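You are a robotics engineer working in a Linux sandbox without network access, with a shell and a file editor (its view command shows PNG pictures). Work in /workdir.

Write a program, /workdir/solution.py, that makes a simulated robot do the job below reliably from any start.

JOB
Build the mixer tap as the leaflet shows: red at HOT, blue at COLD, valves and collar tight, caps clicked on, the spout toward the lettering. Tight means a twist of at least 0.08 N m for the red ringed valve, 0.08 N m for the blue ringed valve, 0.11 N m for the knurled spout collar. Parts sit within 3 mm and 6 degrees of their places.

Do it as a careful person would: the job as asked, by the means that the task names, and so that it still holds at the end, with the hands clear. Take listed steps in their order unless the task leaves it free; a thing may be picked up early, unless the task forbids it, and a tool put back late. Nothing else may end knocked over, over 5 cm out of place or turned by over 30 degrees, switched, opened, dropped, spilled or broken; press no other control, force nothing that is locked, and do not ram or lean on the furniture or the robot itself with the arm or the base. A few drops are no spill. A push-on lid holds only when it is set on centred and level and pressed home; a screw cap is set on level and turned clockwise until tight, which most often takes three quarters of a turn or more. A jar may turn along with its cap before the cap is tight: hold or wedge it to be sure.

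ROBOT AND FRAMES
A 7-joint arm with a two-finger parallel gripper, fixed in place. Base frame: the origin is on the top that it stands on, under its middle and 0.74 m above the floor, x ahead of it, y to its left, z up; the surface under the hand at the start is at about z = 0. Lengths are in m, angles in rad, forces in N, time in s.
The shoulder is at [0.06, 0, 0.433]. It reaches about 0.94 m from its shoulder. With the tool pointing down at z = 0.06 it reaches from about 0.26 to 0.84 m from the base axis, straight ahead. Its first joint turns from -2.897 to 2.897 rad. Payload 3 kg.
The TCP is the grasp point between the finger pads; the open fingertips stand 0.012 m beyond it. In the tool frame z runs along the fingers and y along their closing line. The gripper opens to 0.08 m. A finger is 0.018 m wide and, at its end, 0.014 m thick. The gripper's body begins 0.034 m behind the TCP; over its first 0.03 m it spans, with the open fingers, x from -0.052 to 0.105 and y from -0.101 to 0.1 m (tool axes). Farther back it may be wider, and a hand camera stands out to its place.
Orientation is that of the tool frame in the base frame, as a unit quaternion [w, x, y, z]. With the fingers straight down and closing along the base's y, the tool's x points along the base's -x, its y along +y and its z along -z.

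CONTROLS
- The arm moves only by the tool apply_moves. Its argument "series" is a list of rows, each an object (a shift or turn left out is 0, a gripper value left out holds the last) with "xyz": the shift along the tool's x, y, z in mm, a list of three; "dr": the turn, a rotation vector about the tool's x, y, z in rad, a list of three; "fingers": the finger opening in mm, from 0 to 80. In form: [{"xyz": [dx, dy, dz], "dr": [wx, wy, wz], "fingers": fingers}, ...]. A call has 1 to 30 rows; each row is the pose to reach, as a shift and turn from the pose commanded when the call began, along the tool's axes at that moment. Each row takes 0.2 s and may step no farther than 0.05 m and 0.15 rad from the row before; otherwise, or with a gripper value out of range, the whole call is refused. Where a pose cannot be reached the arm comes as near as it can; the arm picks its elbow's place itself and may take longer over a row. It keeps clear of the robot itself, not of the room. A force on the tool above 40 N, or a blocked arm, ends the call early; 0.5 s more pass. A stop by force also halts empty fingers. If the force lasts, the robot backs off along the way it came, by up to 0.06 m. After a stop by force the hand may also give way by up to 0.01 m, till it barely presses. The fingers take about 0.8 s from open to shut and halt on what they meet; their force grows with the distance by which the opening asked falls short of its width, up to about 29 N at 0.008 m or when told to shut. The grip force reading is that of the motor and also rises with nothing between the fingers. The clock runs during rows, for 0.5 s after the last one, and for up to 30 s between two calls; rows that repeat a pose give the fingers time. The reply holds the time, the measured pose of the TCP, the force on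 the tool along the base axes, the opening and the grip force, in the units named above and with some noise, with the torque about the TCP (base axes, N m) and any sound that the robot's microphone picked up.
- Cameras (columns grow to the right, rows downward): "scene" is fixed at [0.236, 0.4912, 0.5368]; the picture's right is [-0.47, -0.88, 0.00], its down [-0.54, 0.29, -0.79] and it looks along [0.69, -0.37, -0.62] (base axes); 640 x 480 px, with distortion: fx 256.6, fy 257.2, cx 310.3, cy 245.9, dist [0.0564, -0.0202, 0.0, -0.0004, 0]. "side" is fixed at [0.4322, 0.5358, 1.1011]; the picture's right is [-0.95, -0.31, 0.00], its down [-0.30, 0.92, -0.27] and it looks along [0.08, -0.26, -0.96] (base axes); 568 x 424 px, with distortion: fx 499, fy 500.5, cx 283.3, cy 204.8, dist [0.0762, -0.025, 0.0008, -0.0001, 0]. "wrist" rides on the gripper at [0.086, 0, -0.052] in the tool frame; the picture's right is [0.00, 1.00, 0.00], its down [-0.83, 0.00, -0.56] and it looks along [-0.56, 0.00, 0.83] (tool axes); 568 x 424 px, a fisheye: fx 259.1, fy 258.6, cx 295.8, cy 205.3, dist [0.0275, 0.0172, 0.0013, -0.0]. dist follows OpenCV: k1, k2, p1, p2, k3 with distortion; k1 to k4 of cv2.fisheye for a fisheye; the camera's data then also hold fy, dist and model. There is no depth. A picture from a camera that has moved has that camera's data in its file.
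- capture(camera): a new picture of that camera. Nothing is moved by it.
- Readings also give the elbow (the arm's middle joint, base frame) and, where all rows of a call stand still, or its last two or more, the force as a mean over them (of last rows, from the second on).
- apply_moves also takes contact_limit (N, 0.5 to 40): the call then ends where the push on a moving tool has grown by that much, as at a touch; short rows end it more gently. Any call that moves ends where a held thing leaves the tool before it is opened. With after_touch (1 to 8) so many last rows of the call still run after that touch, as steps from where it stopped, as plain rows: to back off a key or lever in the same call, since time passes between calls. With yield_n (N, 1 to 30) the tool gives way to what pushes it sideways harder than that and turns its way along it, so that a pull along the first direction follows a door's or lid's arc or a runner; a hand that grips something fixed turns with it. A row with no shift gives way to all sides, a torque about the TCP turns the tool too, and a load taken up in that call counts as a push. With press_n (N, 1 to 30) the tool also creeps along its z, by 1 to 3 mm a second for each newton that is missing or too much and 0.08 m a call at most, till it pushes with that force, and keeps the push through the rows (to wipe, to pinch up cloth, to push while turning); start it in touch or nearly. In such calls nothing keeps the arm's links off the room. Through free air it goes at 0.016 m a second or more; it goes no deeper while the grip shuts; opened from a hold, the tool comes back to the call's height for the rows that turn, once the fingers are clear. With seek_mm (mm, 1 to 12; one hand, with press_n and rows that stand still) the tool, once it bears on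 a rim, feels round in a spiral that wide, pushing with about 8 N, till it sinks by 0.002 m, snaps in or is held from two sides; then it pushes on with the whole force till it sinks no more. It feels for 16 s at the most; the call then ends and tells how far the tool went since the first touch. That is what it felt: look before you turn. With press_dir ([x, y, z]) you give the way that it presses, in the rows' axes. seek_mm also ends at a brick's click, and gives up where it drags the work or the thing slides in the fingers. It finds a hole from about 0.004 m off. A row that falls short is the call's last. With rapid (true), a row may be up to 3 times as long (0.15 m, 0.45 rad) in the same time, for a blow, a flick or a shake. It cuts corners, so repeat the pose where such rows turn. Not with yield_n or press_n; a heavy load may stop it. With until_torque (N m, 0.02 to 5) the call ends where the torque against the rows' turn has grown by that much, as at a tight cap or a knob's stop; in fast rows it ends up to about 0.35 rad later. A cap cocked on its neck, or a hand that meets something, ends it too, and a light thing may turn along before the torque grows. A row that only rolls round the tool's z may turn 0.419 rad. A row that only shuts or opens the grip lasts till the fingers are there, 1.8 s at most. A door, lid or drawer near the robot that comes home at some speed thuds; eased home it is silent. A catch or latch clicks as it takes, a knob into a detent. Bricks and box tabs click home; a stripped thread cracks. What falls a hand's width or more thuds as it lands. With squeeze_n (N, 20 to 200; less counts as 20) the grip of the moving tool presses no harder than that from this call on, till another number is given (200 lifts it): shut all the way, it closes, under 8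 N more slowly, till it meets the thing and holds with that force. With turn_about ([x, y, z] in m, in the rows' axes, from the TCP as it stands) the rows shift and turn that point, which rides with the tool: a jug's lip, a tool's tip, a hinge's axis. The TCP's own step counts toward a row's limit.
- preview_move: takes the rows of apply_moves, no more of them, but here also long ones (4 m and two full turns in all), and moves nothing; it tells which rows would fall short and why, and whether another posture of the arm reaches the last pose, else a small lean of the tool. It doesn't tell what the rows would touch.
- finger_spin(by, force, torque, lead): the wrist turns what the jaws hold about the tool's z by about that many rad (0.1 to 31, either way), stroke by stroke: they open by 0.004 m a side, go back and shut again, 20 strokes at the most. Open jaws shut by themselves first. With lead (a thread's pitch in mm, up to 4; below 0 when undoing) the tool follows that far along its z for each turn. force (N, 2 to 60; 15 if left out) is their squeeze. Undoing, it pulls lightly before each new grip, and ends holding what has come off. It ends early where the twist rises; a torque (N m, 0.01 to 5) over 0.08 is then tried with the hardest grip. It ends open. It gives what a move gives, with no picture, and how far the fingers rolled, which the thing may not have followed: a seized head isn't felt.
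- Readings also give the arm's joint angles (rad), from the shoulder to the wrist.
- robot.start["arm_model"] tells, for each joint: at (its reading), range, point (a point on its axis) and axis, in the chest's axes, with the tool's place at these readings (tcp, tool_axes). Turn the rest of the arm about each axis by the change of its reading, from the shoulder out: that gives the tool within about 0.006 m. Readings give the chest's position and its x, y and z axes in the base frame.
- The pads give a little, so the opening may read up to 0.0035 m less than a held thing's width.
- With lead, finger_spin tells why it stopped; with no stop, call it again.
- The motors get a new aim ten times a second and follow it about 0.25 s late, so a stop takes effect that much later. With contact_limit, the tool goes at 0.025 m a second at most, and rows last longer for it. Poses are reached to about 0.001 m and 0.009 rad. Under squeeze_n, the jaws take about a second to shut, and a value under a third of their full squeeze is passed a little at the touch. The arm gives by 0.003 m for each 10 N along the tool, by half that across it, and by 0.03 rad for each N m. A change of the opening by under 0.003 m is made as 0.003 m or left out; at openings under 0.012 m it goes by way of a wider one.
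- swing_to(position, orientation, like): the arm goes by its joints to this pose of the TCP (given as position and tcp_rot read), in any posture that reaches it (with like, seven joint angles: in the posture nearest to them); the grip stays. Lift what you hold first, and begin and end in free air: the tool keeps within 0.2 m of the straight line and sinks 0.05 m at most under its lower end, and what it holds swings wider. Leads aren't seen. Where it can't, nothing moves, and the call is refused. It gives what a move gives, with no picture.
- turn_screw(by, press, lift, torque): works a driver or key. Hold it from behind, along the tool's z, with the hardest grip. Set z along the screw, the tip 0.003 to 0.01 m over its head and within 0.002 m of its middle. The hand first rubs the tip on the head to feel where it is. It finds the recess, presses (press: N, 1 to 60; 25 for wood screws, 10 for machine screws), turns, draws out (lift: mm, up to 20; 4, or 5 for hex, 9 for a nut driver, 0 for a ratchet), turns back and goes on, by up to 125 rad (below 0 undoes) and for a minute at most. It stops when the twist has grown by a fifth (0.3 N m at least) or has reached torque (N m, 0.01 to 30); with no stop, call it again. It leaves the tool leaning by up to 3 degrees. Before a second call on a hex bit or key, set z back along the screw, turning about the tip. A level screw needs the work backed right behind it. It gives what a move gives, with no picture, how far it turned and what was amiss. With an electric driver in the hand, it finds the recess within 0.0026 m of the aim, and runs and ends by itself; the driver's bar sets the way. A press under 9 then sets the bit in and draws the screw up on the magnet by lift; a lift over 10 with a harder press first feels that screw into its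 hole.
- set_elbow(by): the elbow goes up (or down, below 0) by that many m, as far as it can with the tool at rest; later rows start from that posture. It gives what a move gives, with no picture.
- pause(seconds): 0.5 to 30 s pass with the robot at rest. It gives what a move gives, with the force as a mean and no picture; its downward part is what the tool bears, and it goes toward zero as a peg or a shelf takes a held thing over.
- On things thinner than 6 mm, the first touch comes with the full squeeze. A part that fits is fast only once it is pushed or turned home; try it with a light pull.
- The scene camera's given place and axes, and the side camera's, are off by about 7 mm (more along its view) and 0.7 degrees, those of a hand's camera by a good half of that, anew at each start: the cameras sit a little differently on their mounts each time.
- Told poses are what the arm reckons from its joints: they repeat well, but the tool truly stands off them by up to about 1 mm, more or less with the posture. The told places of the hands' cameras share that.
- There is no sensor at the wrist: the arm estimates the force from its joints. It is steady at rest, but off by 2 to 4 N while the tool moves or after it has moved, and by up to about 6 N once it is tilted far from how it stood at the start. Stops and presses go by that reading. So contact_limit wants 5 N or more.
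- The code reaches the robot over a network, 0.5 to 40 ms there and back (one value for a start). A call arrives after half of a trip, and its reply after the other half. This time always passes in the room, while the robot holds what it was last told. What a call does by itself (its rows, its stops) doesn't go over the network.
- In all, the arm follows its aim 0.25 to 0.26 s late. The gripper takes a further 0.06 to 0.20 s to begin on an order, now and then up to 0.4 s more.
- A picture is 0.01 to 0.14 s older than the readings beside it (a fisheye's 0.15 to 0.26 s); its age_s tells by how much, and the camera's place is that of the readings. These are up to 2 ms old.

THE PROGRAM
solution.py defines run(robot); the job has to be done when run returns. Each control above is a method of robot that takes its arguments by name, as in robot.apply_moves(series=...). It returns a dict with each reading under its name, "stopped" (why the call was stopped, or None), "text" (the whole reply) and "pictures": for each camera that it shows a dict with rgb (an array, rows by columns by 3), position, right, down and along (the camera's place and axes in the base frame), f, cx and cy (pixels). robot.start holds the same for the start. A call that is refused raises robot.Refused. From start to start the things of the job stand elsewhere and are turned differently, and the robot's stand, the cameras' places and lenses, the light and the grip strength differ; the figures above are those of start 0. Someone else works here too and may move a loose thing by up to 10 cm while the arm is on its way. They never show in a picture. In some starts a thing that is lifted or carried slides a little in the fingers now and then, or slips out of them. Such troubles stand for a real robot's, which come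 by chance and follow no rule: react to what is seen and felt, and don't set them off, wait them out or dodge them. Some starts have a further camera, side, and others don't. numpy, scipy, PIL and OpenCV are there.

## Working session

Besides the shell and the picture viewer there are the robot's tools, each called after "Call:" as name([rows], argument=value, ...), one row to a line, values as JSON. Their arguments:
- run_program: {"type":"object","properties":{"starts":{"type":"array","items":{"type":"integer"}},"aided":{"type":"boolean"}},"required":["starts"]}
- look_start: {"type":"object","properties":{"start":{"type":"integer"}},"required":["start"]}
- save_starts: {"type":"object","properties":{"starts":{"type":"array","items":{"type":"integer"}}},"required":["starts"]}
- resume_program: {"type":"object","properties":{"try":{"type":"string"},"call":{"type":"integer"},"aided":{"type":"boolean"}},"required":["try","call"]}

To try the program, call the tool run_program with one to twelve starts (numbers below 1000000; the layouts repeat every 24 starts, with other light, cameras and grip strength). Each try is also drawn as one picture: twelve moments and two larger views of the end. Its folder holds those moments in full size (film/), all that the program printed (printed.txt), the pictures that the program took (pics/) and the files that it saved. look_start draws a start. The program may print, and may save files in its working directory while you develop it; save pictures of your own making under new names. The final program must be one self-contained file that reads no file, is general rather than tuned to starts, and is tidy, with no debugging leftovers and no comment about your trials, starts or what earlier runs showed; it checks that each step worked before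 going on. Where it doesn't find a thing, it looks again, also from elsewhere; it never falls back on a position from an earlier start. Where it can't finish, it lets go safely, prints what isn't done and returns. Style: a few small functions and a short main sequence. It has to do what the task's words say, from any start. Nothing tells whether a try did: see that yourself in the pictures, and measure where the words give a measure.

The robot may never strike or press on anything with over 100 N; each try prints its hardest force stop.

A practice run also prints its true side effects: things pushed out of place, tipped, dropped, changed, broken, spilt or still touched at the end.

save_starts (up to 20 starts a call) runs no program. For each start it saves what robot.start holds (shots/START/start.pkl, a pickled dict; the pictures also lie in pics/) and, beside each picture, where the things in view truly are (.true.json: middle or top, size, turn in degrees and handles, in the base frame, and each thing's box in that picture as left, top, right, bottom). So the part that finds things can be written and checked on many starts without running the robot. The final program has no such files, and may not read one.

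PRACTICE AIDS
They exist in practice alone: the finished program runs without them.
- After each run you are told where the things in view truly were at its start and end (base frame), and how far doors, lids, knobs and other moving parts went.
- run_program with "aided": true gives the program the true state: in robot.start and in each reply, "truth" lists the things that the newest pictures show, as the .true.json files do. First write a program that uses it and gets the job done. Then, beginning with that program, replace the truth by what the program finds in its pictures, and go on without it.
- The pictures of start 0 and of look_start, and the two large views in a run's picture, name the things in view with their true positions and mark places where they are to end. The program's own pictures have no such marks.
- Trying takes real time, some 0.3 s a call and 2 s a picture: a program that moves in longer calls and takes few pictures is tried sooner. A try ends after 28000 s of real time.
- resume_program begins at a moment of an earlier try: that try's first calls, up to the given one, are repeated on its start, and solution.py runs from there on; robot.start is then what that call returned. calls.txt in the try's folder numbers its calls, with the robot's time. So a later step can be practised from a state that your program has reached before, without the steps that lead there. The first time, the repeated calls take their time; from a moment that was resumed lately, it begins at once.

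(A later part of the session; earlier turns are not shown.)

```bash
cd /workdir; wc -l src/*; cat src/build.sh; cat src/a_geo.py src/b_model.py
```

```text
  157 src/a_geo.py
  184 src/b_model.py
    8 src/build.sh
  210 src/c_arm.py
  120 src/d_plan.py
  158 src/e_eyes.py
  173 src/e_pic.py
  154 src/e_see.py
  352 src/f_job.py
   54 src/x_aided.py
   19 src/x_collect.py
   34 src/x_rec.py
 1623 total
#!/bin/bash
cd /workdir/src
case $1 in
 aided) cat a_geo.py b_model.py c_arm.py d_plan.py x_aided.py f_job.py x_rec.py > ../solution.py;;
 dev) cat a_geo.py b_model.py c_arm.py d_plan.py e_pic.py e_see.py e_eyes.py f_job.py x_rec.py > ../solution.py;;
 final) cat a_geo.py b_model.py c_arm.py d_plan.py e_pic.py e_see.py e_eyes.py f_job.py | grep -v 'print("DBG' > ../solution.py;;
esac
python3 -m py_compile ../solution.py && wc -l ../solution.py
"""Builds the mixer tap. Lengths are in mm and angles in rad; poses are 4x4 matrices."""
import contextlib
import functools
import itertools
from dataclasses import dataclass, field, replace

import cv2
import numpy as np
from numpy.linalg import inv, norm
from scipy.spatial.transform import Rotation


class Trouble(Exception):
    """A step did not go as it should; it may be tried again."""


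class Slipped(Trouble):
    """The held thing is gone from the fingers."""


# ---------------------------------------------------------------- poses and solids

UP = np.array([0.0, 0.0, 1.0])


def pose(shift=(0, 0, 0), turn=(0, 0, 0)):
    """Poses from shifts and rotation vectors, one or many."""
    shift, turn = np.broadcast_arrays(np.array(shift, float), np.array(turn, float))
    frame = np.tile(np.eye(4), shift.shape[:-1] + (1, 1))
    frame[..., :3, :3] = Rotation.from_rotvec(np.array(turn).reshape(-1, 3)).as_matrix().reshape(shift.shape + (3,))
    frame[..., :3, 3] = shift
    return frame


def spin(angle):
    return pose(turn=np.multiply.outer(angle, UP))


def lift(height):
    return pose(np.multiply.outer(height, UP))


def spins(count):
    return spin(np.arange(count) * 2 * np.pi / count)


def turn_of(frame):
    return Rotation.from_matrix(frame[..., :3, :3]).as_rotvec()


def apply(frame, points):
    return points @ np.swapaxes(frame[..., :3, :3], -1, -2) + frame[..., None, :3, 3]


def pointing(origin, z, x=(0.02, 0.01, 1)):
    """The pose at origin with its z along z and its x as near to x as can be."""
    z = np.array(z) / norm(z)
    y = np.cross(z, x) / norm(np.cross(z, x))
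    return np.vstack([np.column_stack([np.cross(y, z), y, z, origin]), [0, 0, 0, 1]])


def grid(*axes):
    return np.array(list(itertools.product(*axes)), float)


def box(x0, x1, y0, y1, z0, z1):
    """A solid is a list of pieces: (pose of the middle, half sizes, round about z)."""
    low, high = np.array([x0, y0, z0], float), np.array([x1, y1, z1], float)
    return [(pose((low + high) / 2), abs(high - low) / 2, False)]


def rod(start, end, radius):
    start, end = np.array(start, float), np.array(end, float)
    return [(pointing((start + end) / 2, end - start), np.array([radius, radius, norm(end - start) / 2]), True)]


def drum(radius, z0, z1, x=0, y=0):
    return rod((x, y, z0), (x, y, z1), radius)


def moved(frame, solid):
    return [(frame @ middle, half, is_round) for middle, half, is_round in solid]


def distance(solid, points, far=40.0):
    """Signed distance of points from a solid, cut off at far."""
    flat = points.reshape(-1, 3).T.astype(np.float32)
    least = np.full(flat.shape[1], far, np.float32)
    for middle, half, is_round in solid:
        reach = abs(middle[:3, :3]) @ half + far
        near = np.flatnonzero(flat[2] < middle[2, 3] + reach[2])
        for axis in (0, 1):
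            near = near[abs(flat[axis, near] - np.float32(middle[axis, 3])) < reach[axis]]
        local = middle[:3, :3].T @ (flat[:, near] - middle[:3, 3:])
        out = abs(local) - half[:, None]
        if is_round:
            out = np.array([np.hypot(local[0], local[1]) - half[0], out[2]])
        least[near] = np.minimum(least[near], norm(np.maximum(out, 0), axis=0) + np.minimum(out.max(0), 0))
    return least.reshape(points.shape[:-1])


def hidden(solid, points, eye):
    """Which points a solid hides from an eye."""
    covered = np.zeros(len(points), bool)
    low, high = np.minimum(points.min(0), eye), np.maximum(points.max(0), eye)
    for middle, half, is_round in solid:
        if (abs(np.clip(middle[:3, 3], low, high) - middle[:3, 3]) > abs(middle[:3, :3]) @ half).any():
            continue
        start = (points - middle[:3, 3]) @ middle[:3, :3]
        step = (eye - points) @ middle[:3, :3] + 1e-9
        size = half - 0.3
        enter, leave = np.sort([(-size - start) / step, (size - start) / step], axis=0)
        if is_round:
            run = (step[:, :2] ** 2).sum(1)
            mid = -(start * step)[:, :2].sum(1) / run
            chord = np.sqrt(np.maximum(mid ** 2 - ((start[:, :2] ** 2).sum(1) - size[0] ** 2) / run, 0))
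            enter[:, 0], leave[:, 0] = mid - chord, mid + chord
        covered |= np.maximum(enter.max(1), 0) < np.minimum(leave.min(1), 1)
    return covered


def skin(solid, spacing):
    """Points spread over a solid's surface."""
    points = []
    for middle, half, is_round in solid:
        cube = grid(*[np.linspace(-1, 1, int(np.ceil(2 * size / spacing)) + 1) for size in half])
        cube = cube[abs(cube).max(1) > 0.999]
        if is_round:
            cube[:, :2] *= (abs(cube[:, :2]).max(1) / (norm(cube[:, :2], axis=1) + 1e-9))[:, None]
        points.append(apply(middle, cube * half))
    return np.vstack(points)


def circle(radius, height, x=0, y=0):
    """Lines are drawn as marks: a point and a second one just beside it along the line."""
    angle = np.linspace(0, 2 * np.pi, int(10 + 2 * radius), endpoint=False)[:, None] + [0, 0.01]
    return np.stack([x + radius * np.cos(angle), y + radius * np.sin(angle), height + 0 * angle], axis=-1)


def stroke(start, end, spacing=2.5):
    count = int(norm(np.subtract(end, start)) / spacing) + 1
    share = (np.arange(count)[:, None] + [0.5, 0.55]) / count
    return np.array(start) + share[..., None] * np.subtract(end, start)


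def rectangle(x0, x1, y0, y1, height):
    corners = [(x0, y0, height), (x1, y0, height), (x1, y1, height), (x0, y1, height)]
    return np.vstack([stroke(corners[k - 1], corners[k], 6) for k in range(4)])


def flanks(r0, z0, r1, z1, eye):
    """The two lines in which an eye sees the sides of a cone about z end."""
    grazing = (r0 + (r1 - r0) * (eye[2] - z0) / (z1 - z0)) / (np.hypot(*eye[:2]) + 1e-9)
    if abs(grazing) >= 1:
        return np.empty((0, 2, 3))
    angles = np.arctan2(eye[1], eye[0]) + np.array([-1, 1]) * np.arccos(grazing)
    return np.vstack([stroke((r0 * c, r0 * s, z0), (r1 * c, r1 * s, z1)) for c, s in zip(np.cos(angles), np.sin(angles))])


# ---------------------------------------------------------------- what the things are like

# The hand, in the tool frame. A finger is given from the face of its pad.
FINGER = box(-9, 9, 0, 14, -8, 12) + box(-10, 10, 2, 21, -18, -8) + box(-10.5, 10.5, 4, 26, -34, -18)
PALM = (box(-21, 21, -101, 101, -46, -34) + box(-32, 32, -102, 102, -105, -46) + box(-52, -30, -16, 16, -84, -44)
        + box(-36, 36, -94, -45, -150, -105) + box(-8, 8, 45, 100, -122, -105))
CAMERA_CASE = box(69, 106, -17, 17, -86, -47) + box(30, 70, -12, 12, -105, -70)
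CAMERA = pointing((86, 0, -52), (-0.5618, 0, 0.8272), (0, 1, 0))

# The robot's own plate, column and pole, in the base frame.
STAND = box(-201, 151, -131, 221, 72, 101) + drum(90, 100, 520, x=60) + drum(40, 100, 900, x=-170, y=180)

# The tap's frame: origin on the table under the middle port, x from HOT to COLD, y away from the lettering.
PLATE_TOP, RACK_TOP, PORT_TOP, NECK_TOP = 28.0, 36.0, 74.0, 78.6
HOT, COLD = -90.0, 90.0
DOTS = np.array([(-114, -48, PLATE_TOP), (66, -48, PLATE_TOP)])
RACK_HOLES = np.array([(-40, 135, 16), (30, 135, 16)])
SPOUT_HOLE = (160, 135, 4)
FIXTURE = (box(-160, 160, -70, 70, 0, PLATE_TOP) + box(-115, 115, -23, 23, PLATE_TOP, 50)
           + drum(20, 50, PORT_TOP, HOT) + drum(20, 50, PORT_TOP, COLD) + drum(16, 50, NECK_TOP)
           + box(-70, 190, 110, 160, 0, RACK_TOP) + box(-182, 182, -11, 11, 0, 4) + box(-92, 212, 124, 146, 0, 4))
FIXTURE_LINES = np.vstack([rectangle(-160, 160, -70, 70, PLATE_TOP), rectangle(-70, 190, 110, 160, RACK_TOP),
                           circle(12.8, NECK_TOP), circle(16, NECK_TOP)]
                          + [circle(11, z, x, y) for x, y, z in DOTS]
                          + [circle(9.5, RACK_TOP, x, y) for x, y, _ in RACK_HOLES]
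                          + [circle(radius, PORT_TOP, x) for radius in (10.6, 20) for x in (HOT, COLD)])
WALL = box(-900, 900, 440, 600, 0, 1200)

# The leaflet's frame: origin under the middle of its front edge, y backward.
LEAFLET_LEAN = pose(turn=(-0.468, 0, 0))
LEAFLET = moved(LEAFLET_LEAN, box(-212, 212, 0, 30, 0, 300)) + box(-212, 212, 100, 195, 0, 190)

GREEN, PLAIN, RED, BLUE, BRASS = range(5)


@dataclass(eq=False)
class Grasp:
    tool: np.ndarray              # the tool's pose in the part's frame
    width: float
    cost: float = 0.0


def leaning(degrees):
    """The hand pointing down a part's axis, but leaning by so much toward its camera."""
    return pose(turn=(0, np.radians(degrees), 0)) @ pose(turn=(np.pi, 0, 0))


def from_above(tips, width, cost=0.0, frame=np.eye(4)):
    """Grasps across an upright part, with the fingertips at a height over its foot."""
    return [Grasp(frame @ lift(tips + 12 * np.cos(np.radians(lean)) + 9 * abs(np.sin(np.radians(lean)))) @ leaning(lean),
                  width, cost + (lean / 25) ** 2) for lean in (0, -10, 10, -18, 18, -25, 25, -32, 32, -40, -48)]


@dataclass(eq=False)
class Kind:
    """A kind of part, in its own frame: origin in the middle of its foot, z up its axis."""
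    name: str
    profile: list                 # up the outside and in over the top: (radius, height, paint up to here)
    grasps: list                  # those with which it can be fitted
    holds: list = field(default_factory=list)     # further ones that only serve to move it
    tubes: list = field(default_factory=list)
    symmetry: int = 24

    def __post_init__(self):
        self.bands = [(*a[:2], *b) for a, b in zip(self.profile, self.profile[1:])]
        self.solid = sum((drum(min(r0, r1), z0, z1) for r0, z0, r1, z1, _ in self.bands if z1 > z0 + 1), self.tubes)
        self.points = skin(self.solid, 7)
        self.height = self.points[:, 2].max()
        slopes = np.array([np.arctan2(z1 - z0, r1 - r0) for r0, z0, r1, z1, _ in self.bands])
        creases = np.concatenate([[True], abs(np.diff(slopes)) > 0.5, [True]])
        self.rings = np.vstack([circle(r, z) for (r, z, _), crease in zip(self.profile, creases) if crease and r > 0])
        patches = [(circle((r0 + r1) / 2, (z0 + z1) / 2)[::2, 0], slope, paint)
                   for (r0, z0, r1, z1, paint), slope in zip(self.bands, slopes) if paint is not None]
        self.dabs = np.vstack([points for points, _, _ in patches])
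        self.normals = np.vstack([points * [1, 1, 0] / np.hypot(*points[0, :2]) * np.sin(slope) - UP * np.cos(slope)
                                  for points, slope, _ in patches])
        self.paints = np.concatenate([[paint] * len(points) for points, _, paint in patches])

    def lines(self, eye):
        """The marks of the edges that the part may show to an eye."""
        marks = [self.rings] + [flanks(r0, z0, r1, z1, eye) for r0, z0, r1, z1, _ in self.bands if z1 > z0 + 0.4]
        for middle, (radius, _, half), _ in self.tubes:
            marks.append(apply(middle, flanks(radius, -half, radius, half, apply(inv(middle), eye[None])[0])))
        return np.vstack(marks)


def valve_kind(name, paint):
    profile = [(7.2, 0, None), (8.7, 2, None), (8.7, 6, paint), (9, 6, None), (9, 20, BRASS), (11.3, 20, None),
               (11.3, 33.5, BRASS), (8.3, 33.5, BRASS), (8.3, 38.2, paint), (4, 38.2, paint), (4, 54, BRASS),
               (3.7, 68.8, BRASS), (0, 68.8, None)]
    slanting = [Grasp(pose((5.8 * np.sign(lean), 0, 31)) @ leaning(lean), 24, (lean / 60) ** 2)
                for lean in (42, 48, 55, 65, 78, 90, -55, -65, -78, -90)]
    ends = [Grasp(pose((up, side, 34.5)) @ leaning(90) @ spin(turn + skew), 69, 1 + abs(side) / 4 + up / 10 + 10 * abs(skew))
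            for up in (3, 5.5) for side in (0, -3.5, 3.5, -7, 7) for turn in (np.pi / 2, -np.pi / 2) for skew in (0, -0.15, 0.15)]
    sides = [Grasp(pose((3.5 + abs(lean) / 15, 0, height)) @ leaning(90 + lean) @ spin(turn + skew), width,
                   cost + (lean / 30) ** 2 + 8 * abs(skew))
             for height, width, cost in ((27, 24, 0), (10, 18, 1.5), (3, 18, 3), (50, 8, 2.5), (60, 8, 3))
             for lean in (0, -20, 20, -38, 38) for turn in (0, np.pi) for skew in (0, -0.2, 0.2)]
    shoulders = [Grasp(pose((16.8, side, 19.1)) @ leaning(90) @ spin(turn), 38.2, 3.5 + abs(side) / 4)
                 for side in (0, -3.5, 3.5) for turn in (np.pi / 2, -np.pi / 2)]
    return Kind(name, profile, from_above(24, 24) + slanting, ends + sides + shoulders)


def cap_kind(name, paint):
    return Kind(name, [(10.5, 0, None), (10.5, 11.5, paint), (6, 13.5, paint), (0, 14, paint)],
                from_above(1.8, 21) + from_above(4.5, 21, 0.5))


def spout_kind():
    path = [(0, 0, 36)] + [(56 + 56 * np.cos(a), 0, 139 + 55 * np.sin(a)) for a in np.linspace(np.pi, 0, 13)] + [(112, 0, 106)]
    grasps = from_above(179, 21, frame=pose((38, 0, 0), np.pi * UP))
    return Kind("spout", [(10, 0, None), (10, 32, None), (13.5, 32, None), (13.5, 36, None), (10, 36, PLAIN)],
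                grasps, grasps + from_above(179, 21, frame=pose((38, 0, 0))),
                tubes=sum((rod(a, b, 10) for a, b in zip(path, path[1:])), []), symmetry=1)


def handle_kind():
    arm = rod((12.5, 0, 9), (21, 0, 9), 3.3) + rod((21.5, 0, 9), (26.7, 0, 9), 5.2)
    diagonal = spin(np.pi / 4)
    return Kind("handle", [(12.5, 0, None), (12.5, 18, None), (5.7, 18, PLAIN)],
                from_above(2.5, 29, 0, diagonal) + from_above(5, 29, 0.5, diagonal) + from_above(4, 53.5, 2),
                tubes=sum((moved(quarter, arm) for quarter in spins(4)), []), symmetry=4)


RED_VALVE, BLUE_VALVE = VALVES = valve_kind("red valve", RED), valve_kind("blue valve", BLUE)
RED_CAP, BLUE_CAP = CAPS = cap_kind("red cap", RED), cap_kind("blue cap", BLUE)
HANDLE, SPOUT = handle_kind(), spout_kind()
SHROUD = Kind("shroud", [(20, 0, None), (20, 20, None), (12, 22.1, PLAIN), (4.5, 24, PLAIN)], from_above(4.5, 40))
BUSH = Kind("bush", [(12.2, 0, None), (12.2, 40, PLAIN), (10.3, 40, PLAIN)], from_above(29, 25))
COLLAR = Kind("collar", [(21, 0, None), (21, 23, None), (17, 27, PLAIN), (11.5, 27, PLAIN)], from_above(10, 42))
PAIRS = SHROUD, HANDLE


@dataclass(eq=False)
class Thing:
    kind: Kind
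    pose: np.ndarray
    fitted: bool = False
    score: float = 0.0            # how well it matched the pictures

    @property
    def lies(self):
        return abs(self.pose[2, 2]) < 0.97

    @property
    def solid(self):
        return moved(self.pose, self.kind.solid)

    @property
    def points(self):
        return apply(self.pose, self.kind.points)

    @property
    def middle(self):
        return self.points.mean(0)


def shifted(kind, old, new):
    """How far a part has moved, its turn about its axis aside."""
    return norm(apply(old - new, np.outer([0, kind.height], UP)), axis=1).max()


class World:
    """What is known of the room."""

    def __init__(self):
        self.tap = self.leaflet = None
        self.things = []

    def furniture(self):
        solid = list(STAND)
        if self.tap is not None:
            solid += moved(self.tap, FIXTURE + WALL)
        if self.leaflet is not None:
            solid += moved(self.leaflet, LEAFLET)
        return solid

    def solid(self, *without):
        return sum((thing.solid for thing in self.things if thing not in without), self.furniture())

    def loose(self, kind):
        return [t for t in self.things if t.kind is kind and not t.fitted]
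```

```bash
cd /workdir; cat src/c_arm.py src/d_plan.py
```

```text
# ---------------------------------------------------------------- the arm

FINGER_POINTS, PALM_POINTS = skin(FINGER, 7), skin(PALM + CAMERA_CASE, 15)
# The wrist and the forearm as balls: on the tool's axis (z, radius), and from the wrist joint on
# (share of the way to the elbow, offset along that joint's axis, radius).
WRIST_BALLS = np.array([(-135, 50), (-185, 58), (-240, 60)])
FOREARM_BALLS = np.array([(0, 0, 66), (0, 85, 58), (0.25, 75, 52), (0.5, 30, 62), (0.75, 0, 65)])


def finger_points(opening):
    """Points on both fingers, for one opening or many."""
    one = FINGER_POINTS + np.multiply.outer(opening, [0, 0.5, 0])[..., None, :]
    return np.concatenate([one, one * [1, -1, 1]], axis=-2)


def gap(solid, points):
    """Least distance of each set of points from a solid and from the table."""
    return np.minimum(distance(solid, points, 22), points[..., 2]).min(-1)


def tightness(gaps, wanted):
    """The cost of keeping less of a gap than is wanted."""
    return np.where(gaps > 0.4, 4 * np.maximum(1 - gaps / wanted, 0) ** 2, np.inf)


class Arm:
    """The robot's moves, with a model of its joints to tell what it can reach."""

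    def __init__(self, robot):
        self.robot = robot
        model = robot.start["arm_model"]
        chest = pose(1000 * np.array(robot.start["chest position"]))
        chest[:3, :3] = np.transpose(robot.start["chest axes"])
        self.zero = np.array(model["at"])
        self.points = apply(chest, 1000 * np.array(model["point"]))
        self.axes = np.array(model["axis"]) @ chest[:3, :3].T
        self.rest = chest @ pointing(1000 * np.array(model["tcp"]), model["tool_axes"][2], model["tool_axes"][0])
        self.low, self.high = np.array(model["range"]).T
        self.low[3], self.high[5] = 0.6, 2.3
        self.held = self.grasp = self.held_width = None
        self.note(robot.start)

    def note(self, reply):
        """Take in a reply's readings, and notice when a held thing is gone."""
        w, x, y, z = reply["tcp_rot"]
        self.tool = pose(1000 * np.array(reply["position"]), Rotation.from_quat([x, y, z, w]).as_rotvec())
        self.joints = np.array(reply["joint angles"])
        self.width = 1000 * reply["width"]
        if self.held and (self.width < self.held_width - 6 or "left the tool" in (reply["stopped"] or "")):
            lost, self.held = self.held, None
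            raise Slipped(f"the {lost.kind.name} slipped out of the fingers")
        return reply

    @property
    def load(self):
        """The pose of the held thing."""
        return self.tool @ inv(self.grasp)

    def chain(self, joints):
        """The tool's poses, and a point and the direction of each axis, for many postures."""
        frame, points, axes = np.tile(np.eye(4), (len(joints), 1, 1)), [], []
        for point, axis, angle in zip(self.points, self.axes, (joints - self.zero).T):
            points.append(frame[:, :3, :3] @ point + frame[:, :3, 3])
            axes.append(frame[:, :3, :3] @ axis)
            step = pose(turn=np.outer(angle, axis))
            step[:, :3, 3] = point - step[:, :3, :3] @ point
            frame = frame @ step
        return frame @ self.rest, np.stack(points, 1), np.stack(axes, 1)

    def postures(self, goals, seed=None):
        """Elbow-up postures for many tool poses, and how strained each is (infinite if out of reach)."""
        joints = np.tile([0, 0.4, 0, 1.8, 0, 0.9, 0] if seed is None else seed, (len(goals), 1))
        if seed is None:
            wrist = goals[:, :3, 3] - 200 * goals[:, :3, 2] - self.points[0]
            joints[:, 0] = np.arctan2(wrist[:, 1], wrist[:, 0])
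            tools = self.chain(joints)[0]
            roll = inv(tools) @ goals
            joints[:, 6] = np.arctan2(roll[:, 1, 0] - roll[:, 0, 1], roll[:, 0, 0] + roll[:, 1, 1])
        for round_ in range(24):
            tools, points, axes = self.chain(joints)
            error = np.hstack([(goals - tools)[:, :3, 3] / 300, turn_of(goals @ inv(tools))])
            jacobian = np.concatenate([np.cross(axes, tools[:, None, :3, 3] - points) / 300, axes], axis=2)
            relax = np.array([0, 0, 1, 0, 0.6, 0, 0]) * (0.05 * 0.6 ** max(round_ - 8, 0) if seed is None else 0)
            stiffness = jacobian @ jacobian.transpose(0, 2, 1) + np.diag(relax + 0.004)
            step = np.linalg.solve(stiffness, jacobian @ error[..., None] - (relax * joints)[..., None])[..., 0]
            joints += step / np.maximum(abs(step).max(1, keepdims=True) / 0.4, 1)
            joints[:, :6] = np.clip(joints[:, :6], self.low[:6], self.high[:6])
        middle = (self.low[6] + self.high[6]) / 2
        joints[:, 6] = (joints[:, 6] - middle + np.pi) % (2 * np.pi) - np.pi + middle
        margin = np.minimum(joints - self.low, self.high - joints)
        strain = (np.maximum(1 - margin / 0.35, 0) ** 2).sum(1) * 3 + 0.3 * (joints[:, [2, 4]] ** 2).sum(1)
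        return joints, np.where((norm(error, axis=1) < 0.004) & (margin.min(1) > 0.06), strain, np.inf)

    def body_gap(self, solid, tools, joints):
        """How far the palm, wrist and forearm keep from a solid, at tool poses near those of some postures."""
        posed, points, axes = self.chain(joints)
        forearm = points[:, 4:5] + FOREARM_BALLS[:, :2] @ np.stack([points[:, 3] - points[:, 4], axes[:, 5]], axis=1)
        balls = np.concatenate([apply(tools, np.outer(WRIST_BALLS[:, 0], UP)), forearm + (tools - posed)[:, None, :3, 3]], axis=1)
        links = (np.minimum(distance(solid, balls, 100), balls[..., 2]) - [*WRIST_BALLS[:, 1], *FOREARM_BALLS[:, 2]]).min(1)
        return np.minimum(links, gap(solid, apply(tools, PALM_POINTS)))

    def costs(self, solid, tools, opening):
        """How awkward it is to stand at each of some tool poses (infinite where it can't be done)."""
        costs = tightness(distance(solid, apply(tools, finger_points(opening)), 6).min(1), 6)
        free = np.isfinite(costs)
        if free.any():
            joints, strain = self.postures(tools[free])
            costs[free] += strain + tightness(self.body_gap(solid, tools[free], joints), 12) + 0.05 * abs(joints - self.joints).max(1)
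        return costs

    def follow(self, goals, fingers=None, **options):
        """Move through tool poses that lie close together; the reply of the last call."""
        for first in range(0, len(goals), 30):
            steps = inv(self.tool) @ goals[first:first + 30]
            rows = [{"xyz": step[:3, 3].tolist(), "dr": turn_of(step).tolist()} for step in steps]
            if fingers is not None:
                rows[0]["fingers"] = float(np.clip(fingers, 0, 80))
            reply = self.note(self.robot.apply_moves(series=rows, **options))
            if any(word in (reply["stopped"] or "") for word in ("passed its limit", "blocked")):
                raise Trouble("the hand met something")
            if reply["stopped"] or norm((self.tool - goals[first:first + 30][-1])[:3, 3]) > 8:
                break
        return reply

    def line(self, goal, stride=30, **options):
        """Move straight to a tool pose."""
        step = inv(self.tool) @ goal
        count = int(max(norm(step[:3, 3]) / stride, norm(turn_of(step)) / 0.12)) + 1
        share = np.arange(1, count + 1)[:, None] / count
        return self.follow(self.tool @ pose(share * step[:3, 3], share * turn_of(step)), **options)

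    def settle(self, goal, point=(0, 0, 0), within=0.4):
        """Correct the tool's pose till a point that rides with it is where it should be."""
        for _ in range(8):
            if norm(apply(self.tool - goal, np.array([point]))[0, :2]) < within and self.is_at(goal, 1, 0.015):
                break
            if self.line(goal, contact_limit=12)["stopped"]:
                break

    def is_at(self, goal, shift=6, turn=0.06):
        step = inv(self.tool) @ goal
        return norm(step[:3, 3]) < shift and norm(turn_of(step)) < turn

    def wait(self, seconds=0.5):
        return self.note(self.robot.pause(seconds=seconds))

    def fingers(self, opening):
        return self.note(self.robot.apply_moves(series=[{"fingers": float(np.clip(opening, 0, 80))}] * 2))

    def clearance(self, solid, knots):
        """The postures along a way, how far it keeps off a solid, and by how much that is more than is wanted."""
        points = finger_points(self.width)
        if self.held:
            points = np.vstack([points, apply(inv(self.grasp), self.held.kind.points)])
        knots = np.clip(knots, self.low - 0.2, self.high)
        path = np.vstack([np.linspace(a, b, int(abs(b - a).max() / 0.02) + 2) for a, b in zip(knots, knots[1:])])
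        tools = self.chain(path)[0]
        gaps = np.minimum(self.body_gap(solid, tools, path), gap(solid, apply(tools, points)))
        wanted = [gaps[k] - 1.5 + 0.1 * norm((tools - tools[k])[:, :3, 3], axis=1) for k in (0, -1)]
        return path, gaps, (gaps - np.minimum(np.minimum(*wanted), 20)).min()

    def way_up(self, solid, tool, joints, height):
        """Postures that lead from a tool pose up to a height: straight, backward or by a step aside."""
        options = []
        for shift in [np.zeros(3), -70 * tool[:3, 2], *apply(spins(8), np.array([[60.0, 0, 0]]))[:, 0]]:
            out = pose(shift) @ tool
            knots = [joints, *self.postures(np.array([out, lift(max(height - out[2, 3], 0)) @ out]), joints)[0]]
            options.append((self.clearance(solid, knots)[2], knots))
            if options[-1][0] >= 0:
                break
        return max(options, key=lambda option: option[0])[1]

    def route(self, solid, goal):
        """Tool poses along the lowest way to a goal that keeps clear of a solid."""
        end, options = self.postures(goal[None])[0][0], []
        for rise in (0, 35, 70, 110, 160, 220, 290):
            height = min(self.tool[2, 3], goal[2, 3]) + rise
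            knots = self.way_up(solid, self.tool, self.joints, height) + self.way_up(solid, goal, end, height)[::-1]
            path, gaps, spare = self.clearance(solid, knots)
            if gaps.min() > min(gaps[0], gaps[-1], 5) - 2:
                options.append((spare, path))
                if spare >= 0:
                    break
        if not options:
            raise Trouble("there is no free way for the hand")
        return self.chain(max(options, key=lambda option: option[0])[1])[0]

    def travel(self, solid, goal, fingers=None):
        """Move through free air to a tool pose."""
        for attempt in range(3):
            tools = self.route(solid, goal)
            steps = inv(tools[:-1]) @ tools[1:]
            effort = np.cumsum(np.maximum(norm(steps[:, :3, 3], axis=1) / 24, norm(turn_of(steps), axis=1) / 0.1))
            rows = np.concatenate([tools[1:][np.diff(effort.astype(int), prepend=0) > 0], [goal]])
            reply = self.follow(rows, fingers)
            if self.is_at(goal):
                return
            print("DBG travel short", attempt, reply["stopped"], reply.get("out of reach"), np.round(inv(self.tool) @ goal, 2)[:3, 3], np.round(self.joints, 2))
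            self.unwind()
        raise Trouble("the arm did not get where it was sent")

    def unwind(self):
        """Rise well clear of everything and take a relaxed posture there."""
        self.line(lift(max(380 - self.tool[2, 3], 0)) @ self.tool)
        joints = np.array([self.joints[0] + self.joints[2] * np.cos(self.joints[1]), 0, 0, 2.0, 0, np.pi - 2.0, -0.8])
        home = self.chain(joints[None])[0][0]
        x, y, z, w = Rotation.from_matrix(home[:3, :3]).as_quat()
        self.note(self.robot.swing_to(position=(home[:3, 3] / 1000).tolist(), orientation=[w, x, y, z], like=joints.tolist()))


# ---------------------------------------------------------------- choosing grasps

@dataclass
class Reach:
    """A way for the hand to get at a part or at its place."""
    cost: float = np.inf
    grasp: Grasp = None
    tool: np.ndarray = None
    hover: np.ndarray = None
    opening: float = 0.0


def best_reach(arm, solid, thing, grasps, rise=55.0, straight=False, turns=None, then=lambda grasp: 0.0):
    """The best way to get at a thing among all else that is solid, with one of some grasps.

    The hand comes from straight above or, unless straight is set, along its fingers.
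    What a grasp will cost later on is told by then(grasp).
    """
    parts = thing.pose @ spins(turns or thing.kind.symmetry)
    tools = np.array([parts @ grasp.tool for grasp in grasps]).reshape(-1, 4, 4)
    owners = np.repeat(grasps, len(parts))
    kept = np.flatnonzero(apply(tools, PALM_POINTS[::3])[..., 2].min(1) > 2)
    shut = apply(tools[kept], finger_points(np.array([grasp.width for grasp in owners[kept]])))
    kept = kept[(shut[..., 2].min(1) > 0.8) & (distance(solid, shut, 1).min(1) > -0.5)]
    best = Reach()
    if not len(kept):
        return best
    joints, costs = arm.postures(tools[kept])
    costs += 0.12 * abs(joints - arm.joints).max(1) + [grasp.cost for grasp in owners[kept]]
    floors = costs + tightness(arm.body_gap(solid + thing.solid, tools[kept], joints), 12)
    then = functools.lru_cache(None)(then)
    for index in np.argsort(floors):
        if floors[index] >= best.cost:
            break
        tool, grasp = tools[kept[index]], owners[kept[index]]
        for way in [UP] if straight or tool[2, 2] < -0.99 else [UP, -tool[:3, 2]]:
            path = pose(np.outer([0, 0.1, 0.25, 0.45, 0.7, 1], rise * way))
            openings = np.minimum(grasp.width + np.array([16, 9, 5]), 80)
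            fingers = distance(solid, apply((path @ tool)[:, None], finger_points(openings)), 6).min((0, 2))
            tight = tightness(fingers, 6) + [0, 0.7, 1.5]
            if floors[index] + tight.min() < best.cost:
                body = arm.body_gap(solid + thing.solid, path @ tool, np.tile(joints[index], (6, 1))).min()
                load = distance(solid, apply(path, thing.points), 1).min(1)
                cost = costs[index] + tight.min() + tightness(body, 12)
                if (straight or load.min() > min(load[0], 0) - 2.5) and cost < best.cost and cost + then(grasp) < best.cost:
                    best = Reach(cost + then(grasp), grasp, tool, path[-1] @ tool, openings[tight.argmin()])
    return best


def fingertip_reaches(arm, solid, top):
    """The easiest tool poses that set the shut fingertips on a point, with their costs."""
    leans = np.radians(grid(*[(0, -15, 15, -30, 30)] * 2))
    lowest = np.column_stack([9 * np.sign(leans[:, 1]), 14 * np.sign(leans[:, 0]), np.full(len(leans), 12)])
    tips = pose(turn=np.column_stack([leans, 0 * leans[:, 0]])) @ leaning(0) @ pose(-lowest)
    tools = (pose(top) @ spins(24)[:, None] @ tips).reshape(-1, 4, 4)
    extra = np.tile(4 * (leans ** 2).sum(1) + 0.4 * (leans != 0).sum(1), 24)
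    costs = extra + np.maximum(arm.costs(solid, tools, 0), arm.costs(solid, lift(40) @ tools, 0))
    order = np.argsort(costs)[:min(np.isfinite(costs).sum(), 50)]
    return tools[order], extra[order], costs[order]


def best_slide(arm, solid, thing, then):
    """The best way to slide a thing out of a corner under the fingertips: a reach, and the slide itself.

    What it will cost to grip the thing afterward is told by then(thing).
    """
    top = apply(thing.pose, 27 * UP[None])[0] + 10.5 * UP if thing.lies else thing.pose[:3, 3] + thing.kind.height * UP
    moves = grid(np.arange(16) * np.pi / 8, (0, 12, 25, 45, 70, 100), (0, -0.2, 0.2, -0.4, 0.4) if thing.lies else (0,))
    heading, length, twist = moves[(moves[:, 1] > 0) | (moves[:, 0] == 0)].T
    shifts = np.column_stack([np.cos(heading), np.sin(heading), 0 * heading]) * length[:, None]
    shares = np.linspace(0, 1, 10)[:, None, None]
    paths = pose(top + shares * shifts, shares * np.outer(twist, UP)) @ pose(-top)
    gaps = distance(solid, apply(paths, thing.points), 3).min(-1)
    around = apply(paths[-1], np.vstack([thing.points[::9], top + np.outer([40, 70, 100], UP).repeat(8, axis=0)]))
    gains = np.sqrt(np.maximum(distance(solid, around, 110), 0)).mean(1)
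    gains -= gains[0] + length / 400 + abs(twist) / 10
    free = np.flatnonzero((gaps.min(0) > min(gaps[0, 0], 1) - 1) & (length + abs(twist) > 0))
    tools, extra, at_start = fingertip_reaches(arm, solid, top)
    options = []
    for index in sorted(free, key=lambda index: -gains[index])[:80 * bool(len(tools))]:
        costs = np.max([at_start] + [extra + arm.costs(solid, step @ tools, 0) for step in paths[3::3, index]], axis=0)
        if np.isfinite(costs.min()):
            after = min(then(Thing(thing.kind, paths[-1, index] @ thing.pose)), 20 if gains[index] > 0.1 else np.inf)
            tool = tools[costs.argmin()]
            options.append((Reach(costs.min() + after + 0.1 * len(options), None, tool, lift(40) @ tool), paths[-1, index]))
            if min(reach.cost for reach, _ in options) < 4 + len(options) / 2:
                break
    return min(options, key=lambda option: option[0].cost, default=(Reach(), None))


def view_from(arm, world, point, range_, avoid=(), subject=None, heading=None):
    """Put the hand's camera where it sees a point from above, from a side other than those to avoid."""
    solid = world.solid()
    yaw, lean, slant, far = grid(np.arange(16) * np.pi / 8, (-0.5, -0.25, 0, 0.25), (0.1, 0.35, 0.6), (1, 1.4, 1.9)).T
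    offsets = np.column_stack([np.sin(slant), 0 * slant, np.cos(slant)]) * (range_ * far)[:, None]
    hands = pose(offsets, np.outer(lean, (0, 1, 0))) @ pose(turn=(np.pi, 0, 0)) @ pose(-CAMERA[:3, 3])
    tools = pose(point) @ spin(yaw) @ hands
    eyes = (tools @ CAMERA)[:, :3, 3]
    joints, strain = arm.postures(tools)
    cost = strain + 0.3 * abs(joints - arm.joints).max(1) + 3 * lean ** 2 + 2 * slant ** 2 + 4 * (far - 1)
    cost += np.where(slant + lean > 0.7, np.inf, 0)
    if heading is not None:
        cost += 4 * (1 - np.cos(yaw - heading))
    for eye in avoid:
        cost += 8 * np.maximum(1 - norm(eyes - eye, axis=1) / (0.7 * range_), 0)
    best = np.inf, None
    marks = point[None] if subject is None else apply(subject.pose, subject.kind.points[::5])
    others = world.solid(subject)
    for index in np.argsort(cost):
        if cost[index] >= best[0]:
            break
        tool = tools[index:index + 1]
        if min(arm.body_gap(solid, tool, joints[index:index + 1])[0], gap(solid, apply(tool, finger_points(80)))[0]) > 15:
            total = cost[index] + 12 * hidden(others, marks + 2 * UP, eyes[index]).mean()
            best = min(best, (total, tool[0]), key=lambda option: option[0])
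    if best[1] is None:
        raise Trouble("no place to look from")
    arm.travel(solid, best[1], fingers=80)
```

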